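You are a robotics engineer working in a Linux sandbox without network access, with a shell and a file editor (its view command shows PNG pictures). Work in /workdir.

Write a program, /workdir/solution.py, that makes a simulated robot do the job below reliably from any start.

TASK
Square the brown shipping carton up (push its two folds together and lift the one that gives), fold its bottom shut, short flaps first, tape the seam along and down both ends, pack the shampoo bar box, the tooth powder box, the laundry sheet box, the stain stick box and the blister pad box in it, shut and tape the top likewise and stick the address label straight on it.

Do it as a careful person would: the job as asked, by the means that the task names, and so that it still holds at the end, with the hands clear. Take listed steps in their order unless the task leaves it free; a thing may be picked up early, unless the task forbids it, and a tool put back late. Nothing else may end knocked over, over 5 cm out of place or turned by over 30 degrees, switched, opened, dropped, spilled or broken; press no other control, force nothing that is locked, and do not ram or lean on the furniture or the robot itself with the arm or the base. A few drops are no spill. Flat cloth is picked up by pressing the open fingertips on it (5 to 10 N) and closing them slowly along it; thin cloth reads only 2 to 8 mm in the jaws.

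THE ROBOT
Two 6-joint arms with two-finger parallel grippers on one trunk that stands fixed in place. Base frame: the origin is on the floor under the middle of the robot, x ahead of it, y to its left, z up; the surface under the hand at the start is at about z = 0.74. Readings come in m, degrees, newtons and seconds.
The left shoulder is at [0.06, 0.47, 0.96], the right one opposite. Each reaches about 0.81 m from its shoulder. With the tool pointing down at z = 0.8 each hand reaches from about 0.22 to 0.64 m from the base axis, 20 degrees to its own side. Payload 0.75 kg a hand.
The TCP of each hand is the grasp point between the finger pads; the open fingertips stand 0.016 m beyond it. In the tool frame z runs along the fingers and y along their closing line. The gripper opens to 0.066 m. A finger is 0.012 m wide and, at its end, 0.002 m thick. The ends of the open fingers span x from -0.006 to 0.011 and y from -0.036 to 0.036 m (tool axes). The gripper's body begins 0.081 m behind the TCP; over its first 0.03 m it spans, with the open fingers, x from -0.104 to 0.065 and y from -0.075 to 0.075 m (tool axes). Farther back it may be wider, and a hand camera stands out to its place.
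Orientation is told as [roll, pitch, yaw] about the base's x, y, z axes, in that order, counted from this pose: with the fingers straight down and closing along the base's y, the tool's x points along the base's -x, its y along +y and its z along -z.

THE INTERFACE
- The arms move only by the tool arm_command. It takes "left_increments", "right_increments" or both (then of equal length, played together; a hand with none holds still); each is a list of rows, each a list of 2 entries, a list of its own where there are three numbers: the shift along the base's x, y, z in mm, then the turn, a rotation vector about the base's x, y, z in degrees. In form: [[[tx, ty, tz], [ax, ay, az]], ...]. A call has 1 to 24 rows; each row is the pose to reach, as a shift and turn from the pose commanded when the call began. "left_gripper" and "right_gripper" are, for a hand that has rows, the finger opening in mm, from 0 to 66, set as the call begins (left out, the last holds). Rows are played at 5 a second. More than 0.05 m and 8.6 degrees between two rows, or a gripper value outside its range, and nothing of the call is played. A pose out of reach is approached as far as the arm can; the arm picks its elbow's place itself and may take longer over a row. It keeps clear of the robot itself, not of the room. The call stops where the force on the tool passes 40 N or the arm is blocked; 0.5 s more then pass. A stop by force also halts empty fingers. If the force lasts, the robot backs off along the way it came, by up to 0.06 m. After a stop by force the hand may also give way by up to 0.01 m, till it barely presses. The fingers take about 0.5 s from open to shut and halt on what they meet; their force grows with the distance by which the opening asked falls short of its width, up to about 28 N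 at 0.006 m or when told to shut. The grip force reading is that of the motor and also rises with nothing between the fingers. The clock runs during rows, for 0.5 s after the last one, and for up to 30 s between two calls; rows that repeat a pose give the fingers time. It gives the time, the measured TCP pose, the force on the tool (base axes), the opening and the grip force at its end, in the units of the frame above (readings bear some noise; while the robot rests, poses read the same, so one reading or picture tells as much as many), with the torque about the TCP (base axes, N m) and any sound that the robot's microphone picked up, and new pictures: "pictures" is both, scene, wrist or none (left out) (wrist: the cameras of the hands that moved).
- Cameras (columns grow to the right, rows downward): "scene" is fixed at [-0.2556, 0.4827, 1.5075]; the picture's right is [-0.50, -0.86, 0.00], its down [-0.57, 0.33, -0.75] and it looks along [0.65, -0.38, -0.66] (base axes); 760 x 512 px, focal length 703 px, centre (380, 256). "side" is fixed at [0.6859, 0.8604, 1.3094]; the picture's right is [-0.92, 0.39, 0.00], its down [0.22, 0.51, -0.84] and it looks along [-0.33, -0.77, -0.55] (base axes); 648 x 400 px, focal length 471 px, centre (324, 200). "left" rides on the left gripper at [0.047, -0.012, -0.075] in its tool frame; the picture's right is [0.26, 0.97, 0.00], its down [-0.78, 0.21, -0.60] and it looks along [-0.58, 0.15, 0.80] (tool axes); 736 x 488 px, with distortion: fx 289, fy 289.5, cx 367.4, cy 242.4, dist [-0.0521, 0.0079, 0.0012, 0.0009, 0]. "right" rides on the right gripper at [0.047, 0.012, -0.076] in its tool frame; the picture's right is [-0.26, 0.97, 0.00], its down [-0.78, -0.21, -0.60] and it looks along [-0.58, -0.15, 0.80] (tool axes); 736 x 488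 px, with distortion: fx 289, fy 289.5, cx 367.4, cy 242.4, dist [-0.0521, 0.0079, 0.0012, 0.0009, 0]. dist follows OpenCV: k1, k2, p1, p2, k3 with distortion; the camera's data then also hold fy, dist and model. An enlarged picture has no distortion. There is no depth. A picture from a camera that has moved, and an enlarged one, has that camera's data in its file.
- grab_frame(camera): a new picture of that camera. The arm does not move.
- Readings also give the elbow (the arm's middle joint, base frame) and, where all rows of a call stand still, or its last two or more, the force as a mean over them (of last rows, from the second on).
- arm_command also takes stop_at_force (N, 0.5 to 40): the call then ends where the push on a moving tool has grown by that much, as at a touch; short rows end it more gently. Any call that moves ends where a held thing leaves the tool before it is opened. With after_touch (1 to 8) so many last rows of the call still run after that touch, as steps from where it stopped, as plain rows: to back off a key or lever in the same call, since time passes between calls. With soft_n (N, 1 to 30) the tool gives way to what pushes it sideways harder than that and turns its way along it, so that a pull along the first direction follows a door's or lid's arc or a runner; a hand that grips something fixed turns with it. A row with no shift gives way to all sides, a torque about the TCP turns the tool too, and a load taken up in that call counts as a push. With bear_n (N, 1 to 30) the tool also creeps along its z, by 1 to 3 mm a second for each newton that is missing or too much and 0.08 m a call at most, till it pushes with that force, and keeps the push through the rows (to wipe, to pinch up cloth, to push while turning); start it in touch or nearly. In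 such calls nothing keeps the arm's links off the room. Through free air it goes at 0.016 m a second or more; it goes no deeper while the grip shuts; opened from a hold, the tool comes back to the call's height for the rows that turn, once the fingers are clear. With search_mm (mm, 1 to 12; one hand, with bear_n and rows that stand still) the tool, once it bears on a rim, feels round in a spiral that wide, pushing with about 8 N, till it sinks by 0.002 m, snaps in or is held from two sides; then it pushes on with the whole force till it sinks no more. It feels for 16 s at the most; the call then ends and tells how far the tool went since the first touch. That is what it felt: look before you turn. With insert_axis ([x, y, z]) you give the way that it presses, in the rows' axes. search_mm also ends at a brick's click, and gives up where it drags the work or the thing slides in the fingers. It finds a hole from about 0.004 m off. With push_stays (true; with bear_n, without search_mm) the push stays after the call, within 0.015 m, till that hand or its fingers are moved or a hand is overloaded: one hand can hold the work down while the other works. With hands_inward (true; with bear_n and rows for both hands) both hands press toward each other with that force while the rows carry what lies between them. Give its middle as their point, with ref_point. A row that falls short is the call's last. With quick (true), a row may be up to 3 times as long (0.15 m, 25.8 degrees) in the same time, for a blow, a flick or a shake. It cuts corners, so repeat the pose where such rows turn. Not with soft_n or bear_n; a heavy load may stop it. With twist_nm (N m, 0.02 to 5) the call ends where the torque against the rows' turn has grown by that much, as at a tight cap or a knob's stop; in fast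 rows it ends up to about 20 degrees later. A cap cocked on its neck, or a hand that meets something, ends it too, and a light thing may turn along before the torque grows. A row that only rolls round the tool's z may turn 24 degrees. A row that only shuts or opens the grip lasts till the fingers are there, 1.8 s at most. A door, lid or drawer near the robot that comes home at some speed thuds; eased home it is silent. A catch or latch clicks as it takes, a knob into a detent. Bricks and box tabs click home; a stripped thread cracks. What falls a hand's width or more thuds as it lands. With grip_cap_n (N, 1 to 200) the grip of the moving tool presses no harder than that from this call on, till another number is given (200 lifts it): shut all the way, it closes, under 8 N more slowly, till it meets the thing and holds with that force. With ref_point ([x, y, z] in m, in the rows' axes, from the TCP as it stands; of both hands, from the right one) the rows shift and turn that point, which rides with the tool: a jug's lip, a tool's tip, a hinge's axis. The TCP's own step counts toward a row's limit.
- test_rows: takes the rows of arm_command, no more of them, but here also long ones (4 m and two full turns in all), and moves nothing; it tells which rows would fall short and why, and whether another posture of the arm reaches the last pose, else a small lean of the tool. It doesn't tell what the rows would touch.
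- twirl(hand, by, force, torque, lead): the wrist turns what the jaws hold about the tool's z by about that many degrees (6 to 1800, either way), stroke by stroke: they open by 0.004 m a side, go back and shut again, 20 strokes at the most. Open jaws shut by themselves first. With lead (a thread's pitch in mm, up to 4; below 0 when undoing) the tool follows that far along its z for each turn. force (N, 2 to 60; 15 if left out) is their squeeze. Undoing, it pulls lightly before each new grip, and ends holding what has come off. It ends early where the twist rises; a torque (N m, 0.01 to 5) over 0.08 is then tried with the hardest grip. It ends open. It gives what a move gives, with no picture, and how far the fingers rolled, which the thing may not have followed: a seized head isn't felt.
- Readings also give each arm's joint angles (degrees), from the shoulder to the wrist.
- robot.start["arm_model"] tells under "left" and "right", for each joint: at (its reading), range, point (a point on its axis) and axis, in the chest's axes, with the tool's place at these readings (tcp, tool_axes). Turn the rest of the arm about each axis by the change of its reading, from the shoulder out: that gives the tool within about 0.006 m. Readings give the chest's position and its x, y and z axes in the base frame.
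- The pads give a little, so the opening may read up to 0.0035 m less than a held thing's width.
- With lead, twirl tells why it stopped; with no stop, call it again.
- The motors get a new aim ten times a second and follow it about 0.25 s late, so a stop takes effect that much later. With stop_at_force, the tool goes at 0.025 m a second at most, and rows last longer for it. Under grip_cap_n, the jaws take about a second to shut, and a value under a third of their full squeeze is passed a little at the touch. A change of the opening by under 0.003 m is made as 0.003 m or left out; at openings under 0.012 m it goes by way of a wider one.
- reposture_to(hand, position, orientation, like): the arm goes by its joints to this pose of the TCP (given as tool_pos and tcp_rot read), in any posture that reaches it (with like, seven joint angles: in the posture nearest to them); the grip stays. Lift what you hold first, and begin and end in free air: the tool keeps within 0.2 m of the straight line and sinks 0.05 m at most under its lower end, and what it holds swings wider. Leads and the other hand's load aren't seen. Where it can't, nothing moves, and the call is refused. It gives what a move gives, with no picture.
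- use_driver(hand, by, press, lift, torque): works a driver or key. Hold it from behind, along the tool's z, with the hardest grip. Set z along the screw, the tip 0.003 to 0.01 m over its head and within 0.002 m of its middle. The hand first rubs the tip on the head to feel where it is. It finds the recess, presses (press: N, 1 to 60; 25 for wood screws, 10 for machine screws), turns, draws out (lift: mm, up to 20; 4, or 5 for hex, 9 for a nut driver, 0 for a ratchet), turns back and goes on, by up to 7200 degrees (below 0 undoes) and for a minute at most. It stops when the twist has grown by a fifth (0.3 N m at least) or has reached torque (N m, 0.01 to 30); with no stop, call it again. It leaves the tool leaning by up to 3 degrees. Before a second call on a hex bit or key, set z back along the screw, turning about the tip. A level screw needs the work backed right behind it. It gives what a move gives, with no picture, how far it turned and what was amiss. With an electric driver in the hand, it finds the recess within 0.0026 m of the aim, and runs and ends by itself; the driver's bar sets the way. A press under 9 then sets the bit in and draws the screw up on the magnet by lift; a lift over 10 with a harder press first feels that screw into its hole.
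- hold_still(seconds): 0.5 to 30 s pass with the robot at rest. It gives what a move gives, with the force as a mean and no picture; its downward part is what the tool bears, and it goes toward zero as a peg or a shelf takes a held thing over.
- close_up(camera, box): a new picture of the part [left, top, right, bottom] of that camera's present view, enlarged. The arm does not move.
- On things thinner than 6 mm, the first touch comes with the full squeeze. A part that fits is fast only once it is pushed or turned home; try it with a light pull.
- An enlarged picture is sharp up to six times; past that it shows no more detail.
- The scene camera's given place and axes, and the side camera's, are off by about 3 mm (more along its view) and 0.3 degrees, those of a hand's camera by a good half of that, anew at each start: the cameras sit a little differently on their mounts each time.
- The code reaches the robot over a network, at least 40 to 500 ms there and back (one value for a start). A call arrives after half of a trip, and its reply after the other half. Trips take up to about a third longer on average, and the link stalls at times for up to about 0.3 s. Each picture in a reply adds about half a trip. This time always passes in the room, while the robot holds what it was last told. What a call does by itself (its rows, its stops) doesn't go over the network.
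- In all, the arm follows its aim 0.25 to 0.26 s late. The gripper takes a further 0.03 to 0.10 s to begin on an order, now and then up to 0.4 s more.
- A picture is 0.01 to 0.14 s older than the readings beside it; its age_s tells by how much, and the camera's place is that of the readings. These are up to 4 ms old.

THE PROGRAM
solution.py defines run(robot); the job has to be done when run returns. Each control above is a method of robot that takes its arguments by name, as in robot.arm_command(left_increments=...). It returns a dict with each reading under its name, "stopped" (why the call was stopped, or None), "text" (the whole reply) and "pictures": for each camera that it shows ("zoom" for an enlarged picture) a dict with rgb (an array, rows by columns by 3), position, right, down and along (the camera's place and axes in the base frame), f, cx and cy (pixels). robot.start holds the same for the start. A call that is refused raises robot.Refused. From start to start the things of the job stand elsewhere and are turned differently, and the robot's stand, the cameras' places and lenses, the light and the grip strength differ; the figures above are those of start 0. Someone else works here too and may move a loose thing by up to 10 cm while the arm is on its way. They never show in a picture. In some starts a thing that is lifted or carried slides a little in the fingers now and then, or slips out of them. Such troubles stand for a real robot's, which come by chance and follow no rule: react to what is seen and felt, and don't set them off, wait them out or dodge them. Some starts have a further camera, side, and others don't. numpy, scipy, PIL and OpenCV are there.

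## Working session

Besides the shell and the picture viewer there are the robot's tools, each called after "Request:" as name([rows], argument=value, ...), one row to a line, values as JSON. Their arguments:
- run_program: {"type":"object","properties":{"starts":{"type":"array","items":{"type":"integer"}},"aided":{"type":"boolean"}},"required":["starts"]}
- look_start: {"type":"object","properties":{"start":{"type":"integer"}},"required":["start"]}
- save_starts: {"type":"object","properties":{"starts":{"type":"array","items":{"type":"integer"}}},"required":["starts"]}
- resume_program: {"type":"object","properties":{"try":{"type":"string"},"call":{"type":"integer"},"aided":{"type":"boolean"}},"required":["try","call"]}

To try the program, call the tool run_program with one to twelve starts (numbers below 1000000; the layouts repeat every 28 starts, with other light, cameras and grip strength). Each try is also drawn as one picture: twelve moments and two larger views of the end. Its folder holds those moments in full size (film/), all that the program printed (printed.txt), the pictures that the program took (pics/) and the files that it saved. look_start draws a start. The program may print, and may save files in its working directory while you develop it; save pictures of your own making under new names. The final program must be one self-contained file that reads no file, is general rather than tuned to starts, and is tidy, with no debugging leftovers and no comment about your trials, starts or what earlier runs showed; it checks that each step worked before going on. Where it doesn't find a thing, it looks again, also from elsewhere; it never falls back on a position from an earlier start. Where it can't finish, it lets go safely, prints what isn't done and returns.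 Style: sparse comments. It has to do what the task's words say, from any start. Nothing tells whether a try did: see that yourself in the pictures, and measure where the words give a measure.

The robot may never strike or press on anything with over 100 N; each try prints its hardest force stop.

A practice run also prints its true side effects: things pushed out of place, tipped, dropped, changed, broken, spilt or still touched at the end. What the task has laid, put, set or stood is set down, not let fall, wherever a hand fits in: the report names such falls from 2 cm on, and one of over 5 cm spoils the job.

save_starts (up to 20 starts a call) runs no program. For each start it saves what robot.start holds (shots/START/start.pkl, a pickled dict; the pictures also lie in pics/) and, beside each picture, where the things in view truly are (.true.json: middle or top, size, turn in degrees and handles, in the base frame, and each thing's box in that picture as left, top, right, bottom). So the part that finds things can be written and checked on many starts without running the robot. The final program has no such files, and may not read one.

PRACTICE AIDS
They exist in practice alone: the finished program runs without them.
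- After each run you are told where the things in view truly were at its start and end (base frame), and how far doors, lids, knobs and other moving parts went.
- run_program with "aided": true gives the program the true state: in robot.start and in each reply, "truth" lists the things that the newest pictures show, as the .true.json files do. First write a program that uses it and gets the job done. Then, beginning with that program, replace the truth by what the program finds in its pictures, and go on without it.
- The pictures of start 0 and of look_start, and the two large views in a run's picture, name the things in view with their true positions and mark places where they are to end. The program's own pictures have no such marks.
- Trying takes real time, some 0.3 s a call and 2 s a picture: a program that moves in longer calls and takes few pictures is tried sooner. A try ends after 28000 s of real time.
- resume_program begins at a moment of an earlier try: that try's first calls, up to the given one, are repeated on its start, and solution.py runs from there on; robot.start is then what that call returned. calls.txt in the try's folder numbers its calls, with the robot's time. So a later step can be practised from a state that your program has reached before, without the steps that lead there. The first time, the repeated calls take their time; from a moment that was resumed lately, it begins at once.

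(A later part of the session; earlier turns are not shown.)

```bash
cd /workdir && cat src/g_calib.py src/h_job.py src/i_square.py src/j_fold.py
```

```text
def flat_outline(slots):
    """Points on the rim of the flat carton's upper face, with the rim's direction and its outward side."""
    left, slot, right, gap = -LONG / 2, SHORT - LONG / 2, SHORT + LONG / 2, 0.0025
    at = lambda u, w: vec(u, w, 0.0068 + 0.0059 * min((u - left) / SHORT, 1))
    sides = [(at(left, -0.045), at(left, 0.045), -X, 5), (at(right, -0.045), at(right, 0.045), X, 5)]
    for s in (1, -1):
        near, short, long = s * 0.055, s * 0.1338, s * 0.1366
        sides += [(at(left + gap, short), at(slot - gap, short), s * Y, 8), (at(slot + gap, long), at(right - gap, long), s * Y, 14),
                  (at(left + gap, near), at(left + gap, short), -X, 5), (at(right - gap, near), at(right - gap, long), X, 5)]
        if slots:
            sides += [(at(slot - gap, near), at(slot - gap, short), X, 4), (at(slot + gap, near), at(slot + gap, long), -X, 4)]
    rows = [(p, unit(b - a), out) for a, b, out, n in sides for p in np.linspace(a, b, n + 2)[1:-1]]
    return [np.array(column) for column in zip(*rows)]


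def calibrate(views, flat):
    """Fit the joints' zero errors, the hand cameras' mounts and the flat carton's pose to pictures of the carton."""
    arms = sorted({v.arm for v in views if v.arm}, key=lambda arm: arm.name)
    spread = np.r_[8, 8, 1.5, [1.2, 0.7, 0.5, 3.5, 1.2, 3.5, 1.2, 1.2, 1.2, 0.2, 0.2, 0.2] * len(arms), [2, 2, 3, 0.2, 0.2, 0.2] * sum(not v.arm for v in views)]
    shift = lambda y: Pose(y[:3] / 1000, from_rotvec(y[3:6]))
    carton = lambda x: flat @ Pose(vec(x[0], x[1], 0) / 1000, rot(Z, x[2]))
    bent = [v.q + v.arm.FLEX * v.arm.chain.torques(v.q) if v.arm else None for v in views]

    def cameras(x):
        rest = iter(x[3 + 12 * len(arms):].reshape(-1, 6))
        for v, q in zip(views, bent):
            if v.arm:
                y = x[3 + 12 * arms.index(v.arm):]
                yield v.arm.chain.forward(q + y[:6]) @ v.mount @ shift(y[6:12])
            else:
                yield v.pose @ shift(next(rest))

    x = np.zeros(len(spread))
    for reach in (45, 30, 18, 10, 5, 3):
        points, along, outward = flat_outline(reach <= 5)
        place, seen = carton(x), []
        for v, camera in zip(views, cameras(x)):
            inner = v.sample(tones(v), v.project(place @ (0.6 * points + 0.4 * points.mean(0)), camera)[None])[0]
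            face = np.median(inner[inner[:, 2] > np.percentile(inner[:, 2], 85) - 0.5], 0)
            seen.append(find_edges(v, camera, place @ points, along @ place.R.T, outward @ place.R.T, reach, face))

        def residuals(x):
            rim = carton(x) @ points
            return np.concatenate([((v.project(rim[k], camera) - px) * n).sum(1) for v, camera, (k, px, n) in zip(views, cameras(x), seen)])

        x, doubt = refine(residuals, x, spread, max(reach / 4, 0.8), 2)
    for k, arm in enumerate(arms):
        arm.offset, arm.lens = x[3 + 12 * k:][:6], shift(x[3 + 12 * k + 6:])
        arm.let_be()
    return carton(x), np.mean(np.abs(residuals(x)) < 1.5), doubt
class Job(Machine):
    def calibrate(self, flat):
        """Look at the flat carton from several postures to learn where the hands truly are."""
        views, middle = list(self.fixed.values()), flat @ vec(SHORT / 2, 0, 0)
        for x, y, z, roll in ((0.33, 0.14, 0.96, -30), (0.27, 0.32, 0.94, -100), (0.47, 0.28, 0.94, -95), (0.52, 0.38, 0.94, 105)):
            poses = []
            for side in (1, -1):
                p = vec(x, side * y, z)
                d = unit(middle - p)
                poses.append(Pose(p, rot(d, side * roll) @ aim(d, np.cross(Z, d)) @ rot(Y, 17)))
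            self.swing(*poses, rest=1)
            for arm in self.arms.values():
                arm.learn()
                views.append(self.hand_view(arm))
        return calibrate(views, flat)
def hand(azimuth, dip, roll=0.0):
    """Tool axes for fingers pointing that way. Roll 0: jaws level, camera mount up; 180: mount down."""
    z = toward(azimuth, dip)
    return rot(z, roll) @ aim(z, toward(azimuth + 90))


def tip_at(p, R, x=0.0025, y=0.0):
    return Pose(p - R @ vec(x, y, 0.016), R)


class Squaring(Job):
    def square(self, flat, over=135):
        left, right = self.left, self.right
        e, yaw, jaws = flat.R[:, 0], heading(flat.R[:, 0]), 0.022
        left.point, right.point = vec(0.0075, 0, 0.016), vec(0.0025, -jaws / 2, 0.016)
        stop = lambda p, dip=66: tip_at(p, hand(yaw, dip, 180), 0.0075)
        hook = lambda p, dip=76: tip_at(p, hand(yaw + 180, dip, 90), 0.0025, -jaws / 2)
        arc = lambda angle: SHORT * (sincos(angle)[1] * e + sincos(angle)[0] * Z)
        heel, toe = flat @ vec(-LONG / 2, 0, 0.0041), flat @ vec(LONG / 2 + SHORT, 0, 0.002)
        self.swing(stop(heel - 0.012 * e + 0.09 * Z), hook(toe + 0.006 * e + 0.09 * Z), grip={"left": 60, "right": 1000 * jaws})
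        self.move(stop(heel - 0.012 * e + 0.012 * Z), hook(toe + 0.006 * e + 0.018 * Z), speed=0.1)
        self.settle(left, right, within=0.002, tries=1)
        self.feel(left, right, first=0.012, reach=0.03)
        heel[2], toe[2] = left.tip[2], right.tip[2] + 0.0066
        log('touch', r1([heel[2] - TABLE - 0.0041, toe[2] - TABLE - 0.0086], 1000))
        for rise, force in ((0, 13), (-0.001, 16), (0.001, 16)):
            self.move(stop(heel - 0.012 * e + 0.0015 * Z), hook(toe + 0.006 * e + rise * Z), speed=0.04)
            self.settle(right, within=0.0007, tries=1)
            self.move(stop(heel + 0.0005 * Z), hook(toe + rise * Z), speed=0.02)
            self.move(push={"left": 7 * e - 2 * Z, "right": -7 * e})
            log('heights', r1([left.tip[2] - heel[2] + 0.0041, right.tip[2] - toe[2] + 0.0086], 1000))
            span = (right.tip - left.tip) @ e
            self.move(right=hook(toe + arc(10) - arc(2)), speed=0.04, push={"left": force * e - 2 * Z, "right": -force * e})
            self.move(right=hook(toe + arc(21) - arc(2)), speed=0.05, push={"left": 8 * e - 2 * Z, "right": -8 * e})
            shrunk = span - (right.tip - left.tip) @ e
            log('shrunk', r1(shrunk, 1000))
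            if 0.007 < shrunk < 0.02 or self.mock:
                break
            self.move(right=hook(toe + 0.002 * Z), speed=0.06, push={"left": 2 * e, "right": -2 * e})
            self.move(push={"left": 0, "right": 0})
        else:
            raise Trouble("the carton did not open")
        shift = ((left.tip - heel) @ e) * e
        heel, pivot = heel + shift + 0.0007 * Z, toe + shift - arc(2)
        slid = lambda angle: min(0.13, (arc(21) - arc(angle)) @ e) * e
        for angles, force in ((np.linspace(21, 45, 5), 4), (np.linspace(45, 84, 7), 3)):
            line = unit(pivot + arc(angles[-1]) - heel)
            self.move([stop(heel + slid(t), np.interp(t, [50, 84], [66, 58])) for t in angles[1:]],
                      [hook(pivot + slid(t) + arc(t), np.interp(t, [21, 84], [76, 70])) for t in angles[1:]],
                      speed=0.07, push={"left": force * e, "right": -force * line})
        angle = np.degrees(np.arccos((SHORT + (right.tip - left.tip) @ e - span) / SHORT))
        log('angle', r1(angle))
        self.move(push={"right": -2 * e})
        self.feel(right, first=0.003, reach=0.015)
        depth = -right.lag[2]
        pivot = right.tip - arc(angle) - 0.006 * Z
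        self.move([left.goal], [hook(pivot + arc(angle), 70)], speed=0.03)
        away = left.goal.moved(-0.02 * e + 0.003 * Z)
        self.move(away, speed=0.04, push={"left": 0})
        self.move(away.moved(-0.22 * away.R[:, 2]))
        for t0, t1 in ((angle, 100), (100, 115), (115, over)):
            self.move(right=[hook(pivot + arc(t), 70) for t in np.linspace(t0, t1, 5)[1:]], speed=0.06)
        self.move(right=[hook(pivot + arc(t) * (1 + (over - t) / 500), 70) for t in np.linspace(over, 95, 7)[1:]], speed=0.06, push={"right": 0})
        self.move(right=right.goal.moved(0.03 * Z + 0.03 * e))

    def stand(self, tube, place):
        """Pinch the lying tube by its upper flap, hang it up and set it on its top flaps."""
        arm = self.right
        arm.point = vec(0, 0, 0)
        grasp = Pose(vec(0, CARD / 2, FLAP - 0.016), rot(Y, 30) @ aim(-Z, -Y))
        held = lambda carton, bend: carton.flap(BACK, -bend) @ grasp
        start, end = held(tube, 18), held(place, 0)
        back = 0.05 * tube.pose.R[:, 2]
        self.move(right=arm.goal.moved(0.07 * Z))
        self.swing(right=start.moved(back + 0.11 * Z), grip={"right": 55})
        self.move(right=[start.moved(back - 0.016 * Z), start.moved(-0.016 * Z)], speed=0.12)
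        self.move(right=start, grip={"right": 0}, speed=0.03, rest=3)
        leg = place.flap(FRONT, 0, -1) @ vec(0, 0, FLAP)
        tilted = lambda angle, bend: held(place, bend).turned(place.pose.R[:, 0], angle, leg)
        hung = tilted(22, 16).moved(0.015 * Z)
        path = [start.blend(hung, s).moved(0.05 * np.sin(np.pi * s) ** 0.5 * Z) for s in np.linspace(0.02, 1, 12)]
        self.move(right=[start.moved(0.02 * Z)] + path, speed=0.12, turn=25)
        self.move(right=[tilted(22, 16), tilted(11, 8), end.moved(-0.001 * Z)], speed=0.06)
        self.move(grip={"right": 40}, rest=2)
        self.move(right=arm.goal.moved(0.05 * Z - 0.03 * Y))
def on_short_flaps(carton, angle, out=0.0, up=0.0):
    """Each hand's lower pad against a short flap."""
    return [tip_at(carton.flap(k, angle) @ vec(0, CARD + out, 0.062) + up * Z, hand(heading(-carton.hinge(k).R[:, 1]), 62, 90), y=-0.016)
            for k in (LEFT, RIGHT)]


def across_corners(carton, roll, jaws, up=(0, 0), along=0.085):
    """Each hand's jaws round one end of a long flap, the lower finger lying on the short flap."""
    return [carton.hinge(k) @ tip_at(vec(-along, -0.05, h - 0.004), hand(0, 30, roll + flip), y=side * jaws / 2)
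            for k, flip, side, h in zip((BACK, FRONT), (180, 0), (1, -1), np.zeros(2) + up)]


def on_long_flaps(carton, back, front, out=0.0, up=0.0):
    return [tip_at(carton.flap(k, angle) @ vec(-0.012, CARD + out + 0.005 * sincos(angle)[1], 0.066) + up * Z, hand(carton.yaw + turn, 47, 180))
            for k, angle, turn in ((BACK, back, -8), (FRONT, front, 168))]


def astride_seam(carton, along, up=0.0):
    return tip_at(carton.pose @ vec(along, 0, HALF_LONG + CARD + up), hand(carton.yaw, 47, 180), -0.0025)


class Folding(Squaring):
    def both(self, poses, **options):
        for _ in range(3):
            if self.move(*zip(*poses), **options) or "left the tool" not in self.stopped:
                break
            poses = poses[-1:]
        return not self.stopped

    def fold_short(self, tube):
        for arm in self.arms.values():
            arm.point = vec(0.0025, 0, 0.016)
        at = lambda angle, **where: on_short_flaps(Carton(tube.pose, np.interp(angle, [15, 60], [tube.corner, 88])), angle, **where)
        self.swing(*at(0, out=0.016, up=0.06), grip={"left": 32, "right": 32})
        self.move(*at(0, out=0.016), speed=0.08)
        self.both([at(angle) for angle in (0, 15, 30, 45, 60)], speed=0.04, tag='short 60')
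        self.both([at(angle) for angle in (80, 100, 112)], speed=0.06, rest=3, tag='short 115')
        self.both([at(90), at(60), at(60, up=0.09)], speed=0.1, tag='off')

    def break_long(self, carton):
        """Hold the short flaps down and bend the long flaps in over their edges."""
        at = lambda *key: across_corners(carton, *key)
        both = lambda value: dict.fromkeys(HANDS, value)
        self.left.point, self.right.point = vec(0.0025, 0.033, 0.016), vec(0.0025, -0.033, 0.016)
        self.swing(*at(10, 0.066, 0.1), grip=both(66))
        self.settle(self.left, self.right, within=0.002, tries=1)
        self.both([at(10, 0.066, 0.04), at(10, 0.066, 0.01)], speed=0.08, tag='down')
        self.move(*at(22, 0.066, -0.004), push=both(-14 * Z), speed=0.03, tag='press')
        up = vec(*[arm.tip[2] for arm in self.arms.values()]) - carton.pose.p[2] - HALF_SHORT
        log('up', r1(up, 1000))
        self.both([at(roll, 0.066, up) for roll in (22, 35, 50)], turn=25, tag='roll 50')
        self.both([at(roll, 0.066, up) for roll in (60, 72)], turn=25, tag='roll 72')
        self.both([at(roll, 0.066, up) for roll in (84, 96)], turn=25, tag='roll 96')
        for jaws in (56, 46):
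            self.move(*at(96, jaws / 1000, up), grip=both(jaws), rest=4, tag='jaws')
        self.move(*at(80, 0.066, up + 0.004), grip=both(66), push=both(0), tag='back')
        self.both([at(70, 0.066, up + 0.008, 0.1), at(70, 0.066, up + 0.02, 0.14), at(70, 0.066, 0.06, 0.175)], speed=0.08, tag='out')

    def shut_long(self, carton):
        """Push the long flaps down. The left hand stays on the seam."""
        at = lambda *angles, **where: on_long_flaps(carton, *angles, **where)
        self.left.point = self.right.point = vec(0.0025, 0, 0.016)
        self.swing(*at(32, 32, out=0.018, up=0.05), grip={"left": 0, "right": 0})
        self.move(*at(32, 32, out=0.018), speed=0.1)
        self.both([at(*key) for key in ((32, 32), (45, 45))], speed=0.05, tag='long 32')
        self.both([at(*key) for key in ((60, 60),)], speed=0.05, tag='long 60')
        self.both([at(angle, angle) for angle in (78, 93)], speed=0.05, tag='long 93')
        self.left.point = vec(-0.0025, 0, 0.016)
        self.move([astride_seam(carton, *key) for key in ((-0.04, 0.006), (-0.08, 0.006), (-0.08, 0))], grip={"left": 50}, speed=0.05, tag='astride')
        self.move(push={"left": -16 * Z})
        self.move(right=self.right.goal.moved(0.08 * Z + 0.04 * carton.pose.R[:, 0]), tag='hold')
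```

```bash
cd /workdir && cat src/k_tape.py exp/dev.py
```

```text
ROLLER = vec(0.1415, -0.0505, 0)


def gun_at(roller, azimuth, pitch):
    """The gun upright, its roller at that place, drawn toward the azimuth with its handle raised by the pitch."""
    way = toward(azimuth)
    side = np.cross(Z, way)
    R = rot(side, 90 - pitch) @ np.column_stack([-Z, -way, side])
    return Pose(roller - R @ ROLLER, R)


def gun_grasp(dip):
    return Pose(vec(-0.075, -0.019, -0.003), aim(toward(0, dip), Y))


def gun_in_hand(nod=0.0):
    """The gun as it hangs in the jaws, pressed round by `nod` degrees."""
    hung = gun_grasp(28).inv().moved(vec(-0.008, 0.001, 0.001))
    return hung @ Pose(vec(0, 0, 0)).turned(Z, nod, vec(-0.06, -0.019, 0))


def round_corners(carton, corner, turn, out=0.0, up=0.0):
    """Each hand's jaws astride an upright edge, with the carton turned about its middle."""
    poses = []
    for side in (1, -1):
        spin = rot(Z, turn) @ carton.pose.R
        way = side * spin @ unit(vec(*corner, 0))
        p = carton.pose.p + side * spin @ vec(corner[0] * (LONG / 2 + CARD), corner[1] * (SHORT / 2 + CARD), 0)
        fingers = toward(-50 * side, 77)
        poses.append(tip_at(p + (out - 0.011) * way + (HALF_LONG - 0.018 + up) * Z, aim(fingers, side * np.cross(Z, way) * -side)))
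    return poses


class Taping(Folding):
    def over_gun(self, grasp):
        """Joint angles just over the grasp and high over it. The wrist may have to pass through straight in between."""
        chain = self.right.chain
        high = chain.solve(grasp.moved(0.3 * Z))[0]
        options = []
        for near in (vec(0, 0, 0, 0, -30, 0), vec(0, 0, 0, 90, 30, -90), vec(0, 0, 0, -90, 30, 90)):
            q, margin = chain.solve(grasp, near)
            q = chain.solve(grasp.moved(0.035 * Z), q)[0]
            q = chain.solve(grasp.moved(0.07 * Z), q)[0]
            options.append((margin < 5, np.abs(q - high).sum(), q.tolist()))
        return np.array(min(options)[2]), high

    def take_gun(self, gun):
        arm = self.right
        grasp = gun @ gun_grasp(44)
        low, high = self.over_gun(grasp)
        self.swing(right=high, grip={"right": 60})
        self.swing(right=low, speed=0.12)
        self.move(right=grasp.moved(0.03 * Z))
        self.settle(arm, tries=1)
        self.move(right=grasp, speed=0.05)
        self.move(grip={"right": 0}, rest=3)
        held = gun_in_hand()
        arm.load, arm.point = [(-3.4 * Z, held @ vec(0.02, 0, 0))], held @ ROLLER
        self.move(right=grasp.moved(0.07 * Z), speed=0.06, tag='lift')
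        self.swing(right=high, speed=0.12)

    def carry_gun(self, pose):
        """Turn the gun about its middle on the way, so that it sweeps little room."""
        middle = Pose(gun_in_hand().p)
        start, end = self.right.goal @ middle, pose @ middle
        self.move(right=[start.blend(end, s).moved(0.04 * np.sin(np.pi * s) * Z) @ middle.inv() for s in np.linspace(0, 1, 13)[1:]])

    def put_gun(self, gun):
        arm = self.right
        grasp = gun @ Pose(vec(0, 0, 0)).turned(Z, 4.5, vec(-0.06, -0.019, 0)) @ gun_grasp(44)
        low, high = self.over_gun(grasp)
        self.carry_gun(arm.chain.forward(high))
        self.swing(right=low, speed=0.12)
        self.move(right=grasp.moved(0.04 * Z), speed=0.04, tag='nose')
        arm.load = []
        self.move(right=grasp.moved(0.002 * Z), speed=0.04, tag='down')
        self.move(grip={"right": 60}, rest=2)
        self.move(right=grasp.moved(0.07 * Z), tag='off')
        self.swing(right=high, speed=0.12)

    def draw_tape(self, carton):
        """Lay a strip from the middle of the seam to its right end and down the wall."""
        arm, way = self.right, carton.pose.R[:, 0]
        top = carton.pose @ vec(0, 0, HALF_LONG + CARD)
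        at = lambda along, up, pitch, nod: gun_at(top + along * way + up * Z, carton.yaw, pitch) @ gun_in_hand(nod).inv()
        self.carry_gun(at(0.08, 0.09, 32, 8))
        self.move(right=[at(0.0, 0.08, 32, 8), at(-0.035, 0.055, 32, 8)])
        self.settle(arm, within=0.002, tries=1); self.t_roller(carton)
        arm.point = gun_in_hand(8) @ ROLLER
        self.move(right=at(-0.035, 0.012, 32, 8), push={"right": -8 * Z}, speed=0.03, rest=1, tag='press'); self.t_roller(carton)
        self.move(right=[at(0.08, 0.012, 29, 8), at(0.108, 0.012, 27, 8)], speed=0.04, tag='draw'); self.t_roller(carton)
        arm.point = gun_in_hand(-4.5) @ ROLLER
        self.move(right=at(0.165, -0.028, 39, -4.5), push={"right": 0}, speed=0.03, tag='off'); self.t_roller(carton)
        self.move(right=[at(0.16, -0.016, 14, -4.5), at(0.136, -0.014, 14, -4.5)], speed=0.05, tag='wall'); self.t_roller(carton)
        self.move(push={"right": -7 * way}, rest=2, tag='press'); self.t_roller(carton)
        self.move(right=at(0.136, -0.038, 14, -4.5), speed=0.025, tag='down'); self.t_roller(carton)
        self.move(right=at(0.136, -0.064, 14, -4.5), speed=0.025, tag='down'); self.t_roller(carton)
        self.move(right=at(0.155, -0.064, 14, -4.5), push={"right": 0}, speed=0.04)
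        self.move(right=at(0.18, 0.06, 42, -4.5), speed=0.08, tag='snap'); self.t_roller(carton)

    def turn_about(self, carton):
        """Turn the carton half round, caught by two opposite edges."""
        for corner, turn in (((-1, -1), -88), ((1, -1), -100)):
            at = lambda *a, **k: round_corners(carton, corner, *a, **k)
            for arm in self.arms.values():
                arm.point = vec(0.0025, 0, 0.016)
            self.swing(*at(0, out=0.012, up=0.07), grip={"left": 56, "right": 56})
            self.both([at(0, out=0.012), at(0)], speed=0.06, tag='cage')
            self.both([at(t) for t in np.linspace(0, turn, 9)[1:]], speed=0.08, tag='turn')
            self.both([at(turn, out=0.012), at(turn, out=0.012, up=0.07)], speed=0.1)
            carton = self.t_carton(Carton(carton.pose.turned(Z, turn)))
        return Carton(carton.pose.turned(Z, 180))

    def hold_seam(self, carton):
        self.left.point = vec(-0.0025, 0, 0.016)
        self.swing(astride_seam(carton, -0.08, 0.05), grip={"left": 56})
        self.move(astride_seam(carton, -0.08), speed=0.06)
        self.move(push={"left": -20 * Z})

    def leave_seam(self):
        self.move(push={"left": 0})
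        self.move(self.left.goal.moved(0.08 * Z))

    def flip(self, carton, place):
        """Squeeze the carton between the fingertips of both hands and turn it over."""
        def at(pose, tilt, out=0.0):
            return [pose @ tip_at(vec(side * (LONG / 2 + CARD + out), 0, -0.014), hand(90 + 90 * side, tilt, 180), 0.0025 + 0.005 * np.clip(-tilt / 10, -1, 1))
                    for side in (-1, 1)]

        for arm in self.arms.values():
            arm.point = vec(0.0025, 0, 0.016)
        start, way = carton.pose, carton.pose.R[:, 0]
        high = Pose(vec(*place.p[:2], TABLE + 0.2), place.R)
        self.swing(*[p.moved(0.1 * Z) for p in at(start, 35, 0.03)], grip={"left": 66, "right": 66})
        self.move(*at(start, 35, 0.015))
        self.settle(self.left, self.right, tries=1)
        self.move(*at(start, 35), speed=0.03, tag='touch')
        self.move(push={"left": 9 * way, "right": -9 * way}, tag='squeeze')
        self.both([at(start.moved(0.02 * Z), 35), at(high, 25)], speed=0.05, tag='lift')
        for angles in (np.linspace(0, 90, 7), np.linspace(90, 180, 7)):
            self.both([at(high.turned(high.R[:, 0], a), 25 * sincos(a)[1]) for a in angles[1:]], turn=30, tag='roll')
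        end = place.turned(place.R[:, 0], 180)
        self.both([at(end.moved(0.03 * Z), -35)], speed=0.08, tag='low')
        self.both([at(end, -35)], speed=0.03, tag='down')
        self.move(push={"left": 0, "right": 0})
        self.both([at(end, -35, 0.02), [p.moved(0.15 * Z) for p in at(end, -35, 0.05)]], speed=0.08, tag='off')

class Top(Taping): pass
import json, pickle, time
T0 = time.time()
LOG = open('log.txt', 'w')
def log(*a):
    print(*a, file=LOG, flush=True)
np.set_printoptions(precision=4, suppress=True, linewidth=200)
def r1(v, k=1): return np.round(np.array(v) * k, 1).tolist()
LAYOUTS = {0: [-0.26, 0.48, 1.51], 1: [0.11, 1.27, 2.07], 2: [-0.04, 0.58, 1.73], 3: [0.04, 1.01, 1.65], 4: [0.13, 0.43, 1.66], 5: [0.12, 1.05, 1.7], 6: [0.34, 0.76, 1.49], 7: [-0.44, -0.71, 1.77], 8: [0.35, -0.58, 1.67], 9: [0.5, 0.89, 1.54], 10: [0.86, 1.16, 1.67], 11: [0.75, 0.91, 1.9], 12: [0.16, 0.5, 1.71], 13: [0.32, 0.78, 1.42], 14: [0.24, 0.76, 1.47], 15: [0.21, 0.94, 1.38], 16: [-0.01, 1.51, 1.87], 17: [0.19, 0.57, 1.73], 18: [0.08, -0.73, 1.54], 19: [0.33, -0.48, 1.72], 20: [0.14, 0.85, 1.39], 21: [-0.03, 1.41, 1.94], 22: [0.17, -0.74, 1.52], 23: [-0.56, -0.65, 1.73], 24: [-0.14, -0.66, 1.67], 25: [0.82, -0.57, 1.59], 26: [0.02, 0.6, 1.63], 27: [0.31, 1.0, 1.43]}
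CAL = {12: ([1.2, -3.0, 0.0], -0.1, [[-0.6, -0.5, -0.2, 2.9, -1.1, -0.7], [1.3, 0.6, -0.1, -2.7, -0.6, 4.5]]), 15: ([-10.7, 8.2, 0.0], 0.7, [[-0.2, -0.5, 0.3, -2.6, 3.0, -1.8], [0.6, -0.9, 0.3, 1.3, -1.1, 0.7]]), 23: ([-2.0, -0.9, 0.0], -0.5, [[0.1, -0.3, -0.1, 0.8, -0.3, -2.1], [1.5, -0.7, 0.2, -4.6, 0.0, 1.8]]), 9: ([-3.6, -2.6, 0.0], -0.5, [[-0.6, -0.9, 0.4, 3.3, -0.3, 0.8], [1.4, -0.6, 0.3, -4.6, 0.4, -1.4]]), 2: ([1.7, 0.7, 0.0], -0.4, [[-1.0, -0.4, 0.3, 3.1, -1.9, 1.7], [1.5, -0.4, -0.2, -3.4, -0.8, 2.0]]), 22: ([1.8, 2.6, 0.0], -0.3, [[1.1, -0.3, 0.1, -2.8, -1.7, 1.7], [-0.0, -0.5, -0.4, 0.9, -0.8, 5.3]]), 26: ([-2.5, -5.7, 0.0], -0.0, [[-0.2, -0.5, -0.4, 3.2, -0.8, 1.6], [-0.9, -0.9, 0.5, 1.4, 1.1, -0.3]]), 5: ([-0.6, -1.4, 0.0], -0.4, [[-0.3, -0.4, -0.2, 2.4, -0.8, 1.9], [-2.1, -1.1, 0.3, 5.0, 0.8, 2.2]]), 21: ([-5.8, 4.7, 0.0], 0.4, [[0.6, -0.6, 0.5, -3.5, 0.8, 2.1], [0.2, -1.2, 0.8, 1.0, -1.5, 1.6]])}
class Spy:
    def __init__(s, robot): s.r = robot; s.start = robot.start; s.Refused = robot.Refused; s.n = 0; s.truth = {}; s.last = robot.start; s.rec = []; s.note(robot.start)
    def note(s, r):
        for t in r.get('truth') or []: s.truth[t['name'].replace('brown shipping carton', 'C').strip()] = t
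        if 'left_tool_pos' in r: s.last = r
    def __getattr__(s, name):
        def f(**k):
            r = getattr(s.r, name)(**k); s.n += 1; s.note(r)
            s.rec.append((name, k, {a: b for a, b in r.items() if a not in ('pictures', 'text')}))
            return r
        return f
class Dev(Top):
    def __init__(s, robot):
        s.mock = getattr(robot, 'mock', False) is True
        super().__init__(Spy(robot)); s.truth = s.robot.truth; s.states = {}; s.keep = {}; s.err = (vec(0, 0, 0), 0)
        s.base = 0
        if len(s.fixed) < 2:
            for cam in ('scene', 'side'): s.fixed[cam] = View(s.robot.grab_frame(camera=cam)['pictures'][cam])
    def show(s, tag='', hands=HANDS):
        r = s.robot.last
        out = '[%d] %s t=%.1f rt=%.0f %s' % (s.robot.n, tag, r['t'], time.time() - T0, r.get('stopped') or '')
        for h in hands:
            a = s.arms[h]; p = a.pose
            out += ' | %s %s d=%s r=%s F=%s w=%.1f q=%s' % (h[0], np.round(p.p * 1000).astype(int).tolist(), r1(-a.lag, 1000), r1(rotvec(p.R @ a.goal.R.T)), np.round(r[h + '_ft_force']).astype(int).tolist(), a.width * 1000, np.round(a.q).astype(int).tolist())
        out += ' # ' + s.state()
        extra = [l for l in r['text'].split('\n') if l and not l.startswith(('left_', 'right_', 'chest', 't:', 'stop', 'truth')) and 'joints allow' not in l]
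        if extra: out += ' || ' + ' | '.join(extra)[:200]
        log(out.replace(', ', ' '))
        s.states[s.robot.n] = s.freeze()
    def move(s, left=None, right=None, tag='', **k):
        ok = super().move(left, right, **k)
        s.show(tag, [h for h, p in zip(HANDS, (left, right)) if p is not None or h in (k.get('grip') or {}) or h in (k.get('push') or {})])
        return ok
    def reposture(s, arm, *a, **k):
        super().reposture(arm, *a, **k); s.show('reposture', [arm.name])
    def snap(s, cam='scene', at=None, half=0.25):
        if at is None or cam not in s.fixed: r = s.robot.grab_frame(camera=cam)
        else:
            v = s.fixed[cam]; u, w = v.project(at); hh = v.f[0] * half / norm(v.pose.p - at); hw = hh * v.size[0] / v.size[1]
            r = s.robot.close_up(camera=cam, box=[int(max(0, u - hw)), int(max(0, w - hh)), int(min(v.size[0], u + hw)), int(min(v.size[1], w + hh))])
        log('[%d] picture' % s.robot.n, cam)
    def state(s):
        T = s.truth
        out = ' '.join('%s=%s' % (''.join(w[0] for w in k.split()[1:]), t['now']) for k, t in sorted(T.items()) if k.startswith('C ') and 'now' in t and k not in ('C back wall', 'C right wall') and abs(t['now']) > 0.45)
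        if 'C' in T: t = T['C']; out += ' C=%s/%d/%d' % (np.round(np.array(t['centre']) * 1000).astype(int).tolist(), t['yaw'], t.get('tilt', 0))
        return out
    @property
    def theta(s): return s.truth['C left wall']['now']
    def true_flat(s):
        th = s.truth
        if 'C' in th: t = th['C']; return Pose([*t['centre'][:2], 0.74], rot(Z, t['yaw']))
        t = th['C left wall']; R = rot(Z, heading(t['axis']) + 90); return Pose(vec(*t['centre'][:2], 0.74) + 0.035 * R[:, 0], R)
    def cal(s):
        F0 = s.true_flat()
        if s.mock:
            globals()['calibrate'] = lambda v, f: (f, 1, 0)
        F, ok, doubt = s.calibrate(F0)
        log('cal', r1(F.p - F0.p, 1000), r1(heading(F.R[:, 0]) - heading(F0.R[:, 0])), round(ok, 2), [r1(a.offset) for a in s.arms.values()])
        return F
    def cached(s, n):
        dp, dy, offs = CAL[n]
        for a, o in zip(s.arms.values(), offs): a.offset = vec(*o); a.let_be()
        s.left.drift[1], s.right.drift[1] = 0.13, 0.38
        s.err = (vec(*dp) / 1000, dy)
        return s.flat()
    def flat(s):
        F = s.true_flat()
        return F.moved(s.err[0]).turned(Z, s.err[1])
    def done(s):
        pickle.dump(s.robot.rec, open('rec.pkl', 'wb')); pickle.dump(s.states, open('states.pkl', 'wb'))
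    def freeze(s):
        def plain(v):
            if isinstance(v, Pose): return ('Pose', v.p.tolist(), v.R.tolist())
            if isinstance(v, np.ndarray): return ('arr', v.tolist())
            if isinstance(v, dict): return {k: plain(x) for k, x in v.items()}
            if isinstance(v, (list, tuple)): return [plain(x) for x in v]
            return v.item() if isinstance(v, np.generic) else v
        arms = {h: {k: v for k, v in vars(a).items() if k not in ('chain', 'told', 'q', 'width', 'force')} for h, a in s.arms.items()}
        return plain(dict(arms=arms, keep=s.keep, n=s.robot.n, truth=s.truth))
    def thaw(s, state):
        def back(v):
            if isinstance(v, tuple): return Pose(v[1], v[2]) if v[0] == 'Pose' else np.array(v[1])
            if isinstance(v, dict): return {k: back(x) for k, x in v.items()}
            return [back(x) for x in v] if isinstance(v, list) else v
        state = back(state)
        for h, a in s.arms.items(): vars(a).update(state['arms'][h])
        s.keep, s.robot.n = state['keep'], state['n'] + s.robot.n
        for k, v in state['truth'].items(): s.truth.setdefault(k, v)
    def seen(s):
        s.fresh = {}
        for cam in s.fixed:
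            r = s.robot.grab_frame(camera=cam)
            for t in r.get('truth') or []:
                if 'carton' in t['name']: s.fresh[t['name'].replace('brown shipping carton', 'C').strip()] = t
    def t_carton(s, guess):
        """Fit the carton's true pose to the parts in view; give it in the frame nearest to the guess."""
        if s.mock: return guess
        s.seen(); T = s.fresh; names = ['front', 'right', 'back', 'left']
        th = next((t['now'] if 'back' not in k else 180 - t['now'] for k, t in T.items() if k.endswith('wall')), s.theta)
        best = None
        for S in (np.eye(3), rot(Z, 180), rot(X, 180), rot(Y, 180)):
            def make(x): return Carton(Pose(guess.pose.p + x[:3], from_rotvec(x[3:]) @ guess.pose.R @ S), th)
            def res(x):
                c, out = make(x), []
                for k, n in enumerate(names):
                    t = T.get('C' if k == 0 else 'C %s wall' % n)
                    if t: out += list(c.hinge(k) @ vec(0, CARD / 2, -(HALF_SHORT if k % 2 else HALF_LONG)) - t['centre'])
                    for end, w in ((1, 'bottom'), (-1, 'top')):
                        t = T.get('C %s %s flap' % (n, w))
                        if t: out += list(c.flap(k, t['now'], end) @ vec(0, CARD / 2, FLAP / 2) - t['centre'])
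                return np.r_[out, x[3:] * 1e-4]
            f = least_squares(res, np.zeros(6), x_scale=[.001] * 3 + [1] * 3, max_nfev=8)
            if best is None or f.cost < best[0].cost: best = f, make(f.x), S
        f, c, S = best
        c = Carton(Pose(c.pose.p, c.pose.R @ S), th if S[2, 2] > 0 else 180 - th)
        log('carton', r1(c.pose.p, 1000), 'yaw', r1(heading(c.pose.R[:, 0])), 'z', np.round(c.pose.R[:, 2], 2), 'th', th, 'parts', len(T), 'res', r1(np.abs(f.fun).max(), 1000), s.state())
        c.pose = c.pose.moved(s.err[0])
        return c
    def t_held(s, guess):
        """The gun's pose in the hand, from the truth."""
        g = s.truth.get('red tape gun')
        if s.mock or not g: return guess
        P = s.right.pose; c = P.inv() @ (np.array(g['centre']) + s.err[0]); a = P.R.T @ unit(np.array(g['centre']) - g['handles'][0])
        dip, side = np.degrees(np.arctan2(-a[0], a[2])), np.degrees(np.arcsin(a[1])) - 9.9
        R = aim(toward(0, dip), Y).T @ rot(Z, side)
        log('held', r1(c, 1000), 'dip %.1f side %.1f w %.1f' % (dip, side, s.right.width * 1000), s.robot.last['right_ft_torque'])
        return Pose(c, R)
    def t_roller(s, c):
        if s.mock: return
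        G = s.right.pose @ s.t_held(None); L = c.pose.inv() @ G; r = L @ ROLLER - (HALF_LONG + CARD) * Z
        log('   roller', r1(r, 1000), 'pitch %.1f yaw %.1f tilt %.1f' % (np.degrees(np.arctan2(-L.R[2, 0], -L.R[0, 0])), np.degrees(np.arcsin(-L.R[0, 2])), np.degrees(np.arcsin(L.R[2, 2]))))
def layout(robot):
    p = robot.start['pictures']['scene']['position']
    return min(LAYOUTS, key=lambda k: norm(np.array(p) - LAYOUTS[k]))

def gun_truth(d):
    if d.mock: return Pose([0.574,-0.251,0.769],rot(Z,8))
    d.robot.grab_frame(camera='right'); t=d.truth['red tape gun']; log('gun',t['centre'],t['yaw'],t['tilt'])
    return Pose([*t['centre'][:2],0.769],rot(Z,t['yaw'])).moved(d.err[0])
def resumed(robot):
    d=Dev(robot); n=min(LAYOUTS,key=lambda k:norm(d.fixed['scene'].pose.p-LAYOUTS[k]))
    d.err=(vec(*CAL[n][0])/1000,0)
    if not d.mock: d.thaw(STATES[n])
    return d
import os
MY=float(os.environ.get('MY',0))
```

```bash
cd /workdir && cat exp/e21.py exp/e24.py exp/e26.py exp/e27.py; cat tools/lg.sh tools/zm.sh tools/ckpt.py tools/lib.py
```

```text
def run(robot):
    d=Dev(robot); L,Rt=d.left,d.right
    try:
        n=layout(robot); F=d.cached(n); d.square(F,137)
        m=F@vec(0.085,0,0)
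        tube=d.t_carton(Carton(Pose(F@vec(0.155,0,0.085),np.column_stack([F.R[:,0],Z,-F.R[:,1]])),73))
        place=Carton(Pose([0.39,np.clip(0,m[1]-0.03,m[1]+0.03),TABLE+HALF],rot(Z,-90)),tube.corner)
        d.stand(tube,place)
        c=d.t_carton(place)
        if c.pose.R[2,2]<0.95: return
        c=d.fold(c); d.snap('scene',c.pose.p,0.2)
        d.swing(right=Pose([0.4,-0.3,1.0],TOOL0),grip={'right':66}); d.robot.grab_frame(camera='right'); d.keep['c']=d.t_carton(c).pose
    finally: d.done()
def gun_truth(d):
    if d.mock: return Pose([0.574,-0.251,0.769],rot(Z,8))
    d.robot.grab_frame(camera='right'); t=d.truth['red tape gun']; log('gun',t['centre'],t['yaw'],t['tilt'])
    return Pose([*t['centre'][:2],0.769],rot(Z,t['yaw'])).moved(d.err[0])
def run(robot):
    d=Dev(robot); L,Rt=d.left,d.right
    try:
        n=min(LAYOUTS,key=lambda k:norm(d.fixed['scene'].pose.p-LAYOUTS[k]))
        d.err=(vec(*CAL[n][0])/1000,0)
        if not d.mock: d.thaw(STATES[n])
        c=d.t_carton(Carton(Pose([0.39,MY,TABLE+HALF],rot(Z,-90))))
        if d.mock: d.reposture(L,astride_seam(c,-0.08))
        d.move(push={'left':-20*Z}); G=gun_truth(d); d.take_gun(G); d.draw_tape(c); d.snap('side',c.pose.p,0.2)
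        d.move(push={'left':0}); d.move(L.goal.moved(0.08*Z))
        d.put_gun(G); gun_truth(d)

        c=d.t_carton(c); c=d.turn_about(c); d.snap('scene',c.pose.p,0.2); d.keep['c']=c.pose; d.keep['G']=G; d.show()
    finally: d.done()
import os
MY=float(os.environ.get('MY',0))
def run(robot):
    d=resumed(robot); L,arm=d.left,d.right
    try:
        c=d.t_carton(Carton(Pose([0.39,MY,TABLE+HALF],rot(Z,-90))))
        way,side=c.pose.R[:,0],c.pose.R[:,1]; top=c.pose@vec(0,0,HALF_LONG+CARD)
        def at(u,v,up,pitch=30,nod=3.5,tilt=-1):
            p=top+u*way+v*side+up*Z
            return gun_at(p,c.yaw,pitch).turned(way,tilt,p)@gun_in_hand(nod).inv()
        arm.point=gun_in_hand(3.5)@ROLLER
        def go(tag,p,push=None,**k):
            Machine.move(d,right=p,push=None if push is None else {'right':push},**{'speed':0.04,**k})
            t=d.robot.last['text']; log('tap',tag,t.split('heard')[-1].split('\n')[0].upper() if 'heard' in t else '',r1(-arm.lag,1000)); d.t_roller(c)
        go('over',at(-0.01,-0.02,0.04)); go('press',at(-0.01,-0.02,0.012),-5*Z); go('seat',at(-0.01,0,0.012))
        for u in np.arange(0.01,0.111,0.02): go('cell %.2f'%u,at(u,0,0.012))
        go('lift',at(0.11,0,0.04),0)
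        w=lambda u,v,h: at(u,v,h,14,-3,0)
        go('out',[at(0.16,-0.01,0.035),w(0.16,-0.015,-0.02),w(0.136,-0.015,-0.02)],speed=0.06)
        arm.point=gun_in_hand(-3)@ROLLER
        go('press',w(0.136,-0.015,-0.02),-6*way); go('seat',w(0.136,0,-0.012))
        for h in(-0.032,-0.052): go('wall',w(0.136,0,h))
        go('off',w(0.155,0,-0.052),0); go('snap',at(0.19,0,0.06,40,-3),speed=0.08)
        d.snap('side',c.pose.p,0.15)
        go('over',[at(0.1,0,0.08,35),at(-0.01,-0.02,0.04,tilt=-9)],speed=0.12); go('press',at(-0.01,-0.02,0.012,tilt=-9),-5*Z); go('seat',at(-0.01,0,0.012,tilt=-9))
        for u in np.arange(0.01,0.071,0.02): go('cell %.2f'%u,at(u,0,0.012,tilt=-9))
        go('lift',at(0.07,0,0.04),0)
    finally: d.done()
def run(robot):
    d=resumed(robot); L,Rt=d.left,d.right
    try:
        if not d.mock: L.resume(); Rt.resume()
        c=d.t_carton(Carton(Pose([0.39,MY,TABLE+HALF],rot(Z,-90))))
        for arm in d.arms.values(): arm.point=vec(0.0025,0,0.016)
        def at(pose,tilt,out=0.0,z=0.02):
            return [pose@tip_at(vec(side*(LONG/2+CARD+out),0,z),hand(90+90*side,tilt,180),0.0025+0.005*np.clip(tilt/10,-1,1)) for side in(-1,1)]
        d.reposture(Rt,at(c.pose,30,0.03,0.15)[1])
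        d.swing(*at(c.pose,30,0.03,0.12),grip={'left':66,'right':66})
        for tilt,f in((0,8),(30,8),(30,16)):
            way=c.pose.R[:,0]
            d.move(*at(c.pose,tilt,0.015)); d.settle(L,Rt,tries=1)
            d.move(*at(c.pose,tilt),speed=0.03,tag='touch')
            d.move(push={'left':f*way,'right':-f*way},tag='squeeze %d %d'%(tilt,f))
            d.move(*at(c.pose.moved(0.025*Z),tilt),speed=0.03,tag='lift'); d.t_carton(c)
            d.move(*at(c.pose.moved(0.025*Z),tilt),rest=10,tag='wait'); d.t_carton(c); d.snap('scene',c.pose.p,0.2)
            d.move(*at(c.pose,tilt),speed=0.03); d.move(push={'left':0,'right':0}); d.move(*at(c.pose,tilt,0.015)); c=d.t_carton(c)
    finally: d.done()
#!/bin/bash
# lg.sh run start tail [width] [sed-extra]
cd /workdir; r=$(printf "runs/%03d_start%d" $1 $2); echo $r; tail -5 $r/printed.txt; grep -v '] picture' $r/log.txt | sed -e 's/stopped in row \([0-9]* (.\).*measured one/STOP \1/' -e 's/ r=\[[^]]*\]//g' -e 's/ w=[0-9.]* q=\[[^]]*\]//g' -e 's/ rt=[0-9]*//' -e 's/  */ /g' -e "${5:-s/xxx//}" | tail -${3:-30} | cut -c1-${4:-220}
#!/bin/bash
# zm.sh run start [cols] [scale] [glob]
cd /workdir; rm -f view/m.png; r=$(printf "runs/%03d_start%d" $1 $2); python tools/mont.py view/m.png ${3:-3} ${4:-0.6} $r/pics/${5:-*zoom}.png
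"""ckpt.py RUN START CALL [...] -> exp/state.py"""
import sys,pickle,glob
a=list(map(int,sys.argv[1:])); out={}
for r,s,c in zip(a[::3],a[1::3],a[2::3]):
    d=glob.glob('/workdir/runs/%03d_start%d*'%(r,s))[0]
    st=pickle.load(open(d+'/states.pkl','rb'))
    k=max(n for n in st if n<=c); x=st[k]; x['n']=c; out[s]=x; print(d,k)
open('/workdir/exp/state.py','w').write('STATES = %r\n'%out)
import sys,pickle,json,glob,os,numpy as np
for f in sorted(glob.glob('/workdir/src/*.py')): exec(compile(open(f).read(),f,'exec'))
np.set_printoptions(precision=2,suppress=True,linewidth=220)
def load(path):
    path=path.replace('.png','').replace('.json','')
    p=json.load(open(path+'.json')); p['rgb']=cv2.imread(path+'.png')[...,::-1].copy()
    return View(p)
def draw(v,segs,pose=None,scale=1,img=None,col=(255,0,0)):
    if img is None: img=cv2.resize(v.rgb[...,::-1],None,fx=scale,fy=scale,interpolation=cv2.INTER_CUBIC)
    for a,b in segs:
        px=(v.project(np.linspace(a,b,12),pose)+0.5)*scale-0.5
        cv2.polylines(img,[np.round(px*16).astype(np.int32)],False,col,1,cv2.LINE_AA,4)
    return img
def tile(imgs,cols,path='/workdir/view/m.png'):
    h=max(i.shape[0] for i in imgs); w=max(i.shape[1] for i in imgs); rows=-(-len(imgs)//cols)
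    out=np.zeros((rows*h,cols*w,3),np.uint8)
    for k,i in enumerate(imgs): out[k//cols*h:k//cols*h+i.shape[0],k%cols*w:k%cols*w+i.shape[1]]=i
    cv2.imwrite(path,out)
def truth(n):
    th={}
    for f in glob.glob(f'/workdir/shots/{n}/pics/*.true.json'):
        for t in json.load(open(f))['things']: th[t['name'].replace('brown shipping carton','C').strip()]=t
    return th
def start(n): return pickle.load(open(f'/workdir/shots/{n}/start.pkl','rb'))
def flat_from(th):
    if 'C' in th: t=th['C']; return Pose([*t['centre'][:2],0.74],rot(Z,t['yaw']))
    t=th['C left wall']; R=rot(Z,heading(t['axis'])+90); return Pose(vec(*t['centre'][:2],0.74)+0.035*R[:,0],R)
def flat_of(n): return flat_from(truth(n))
```

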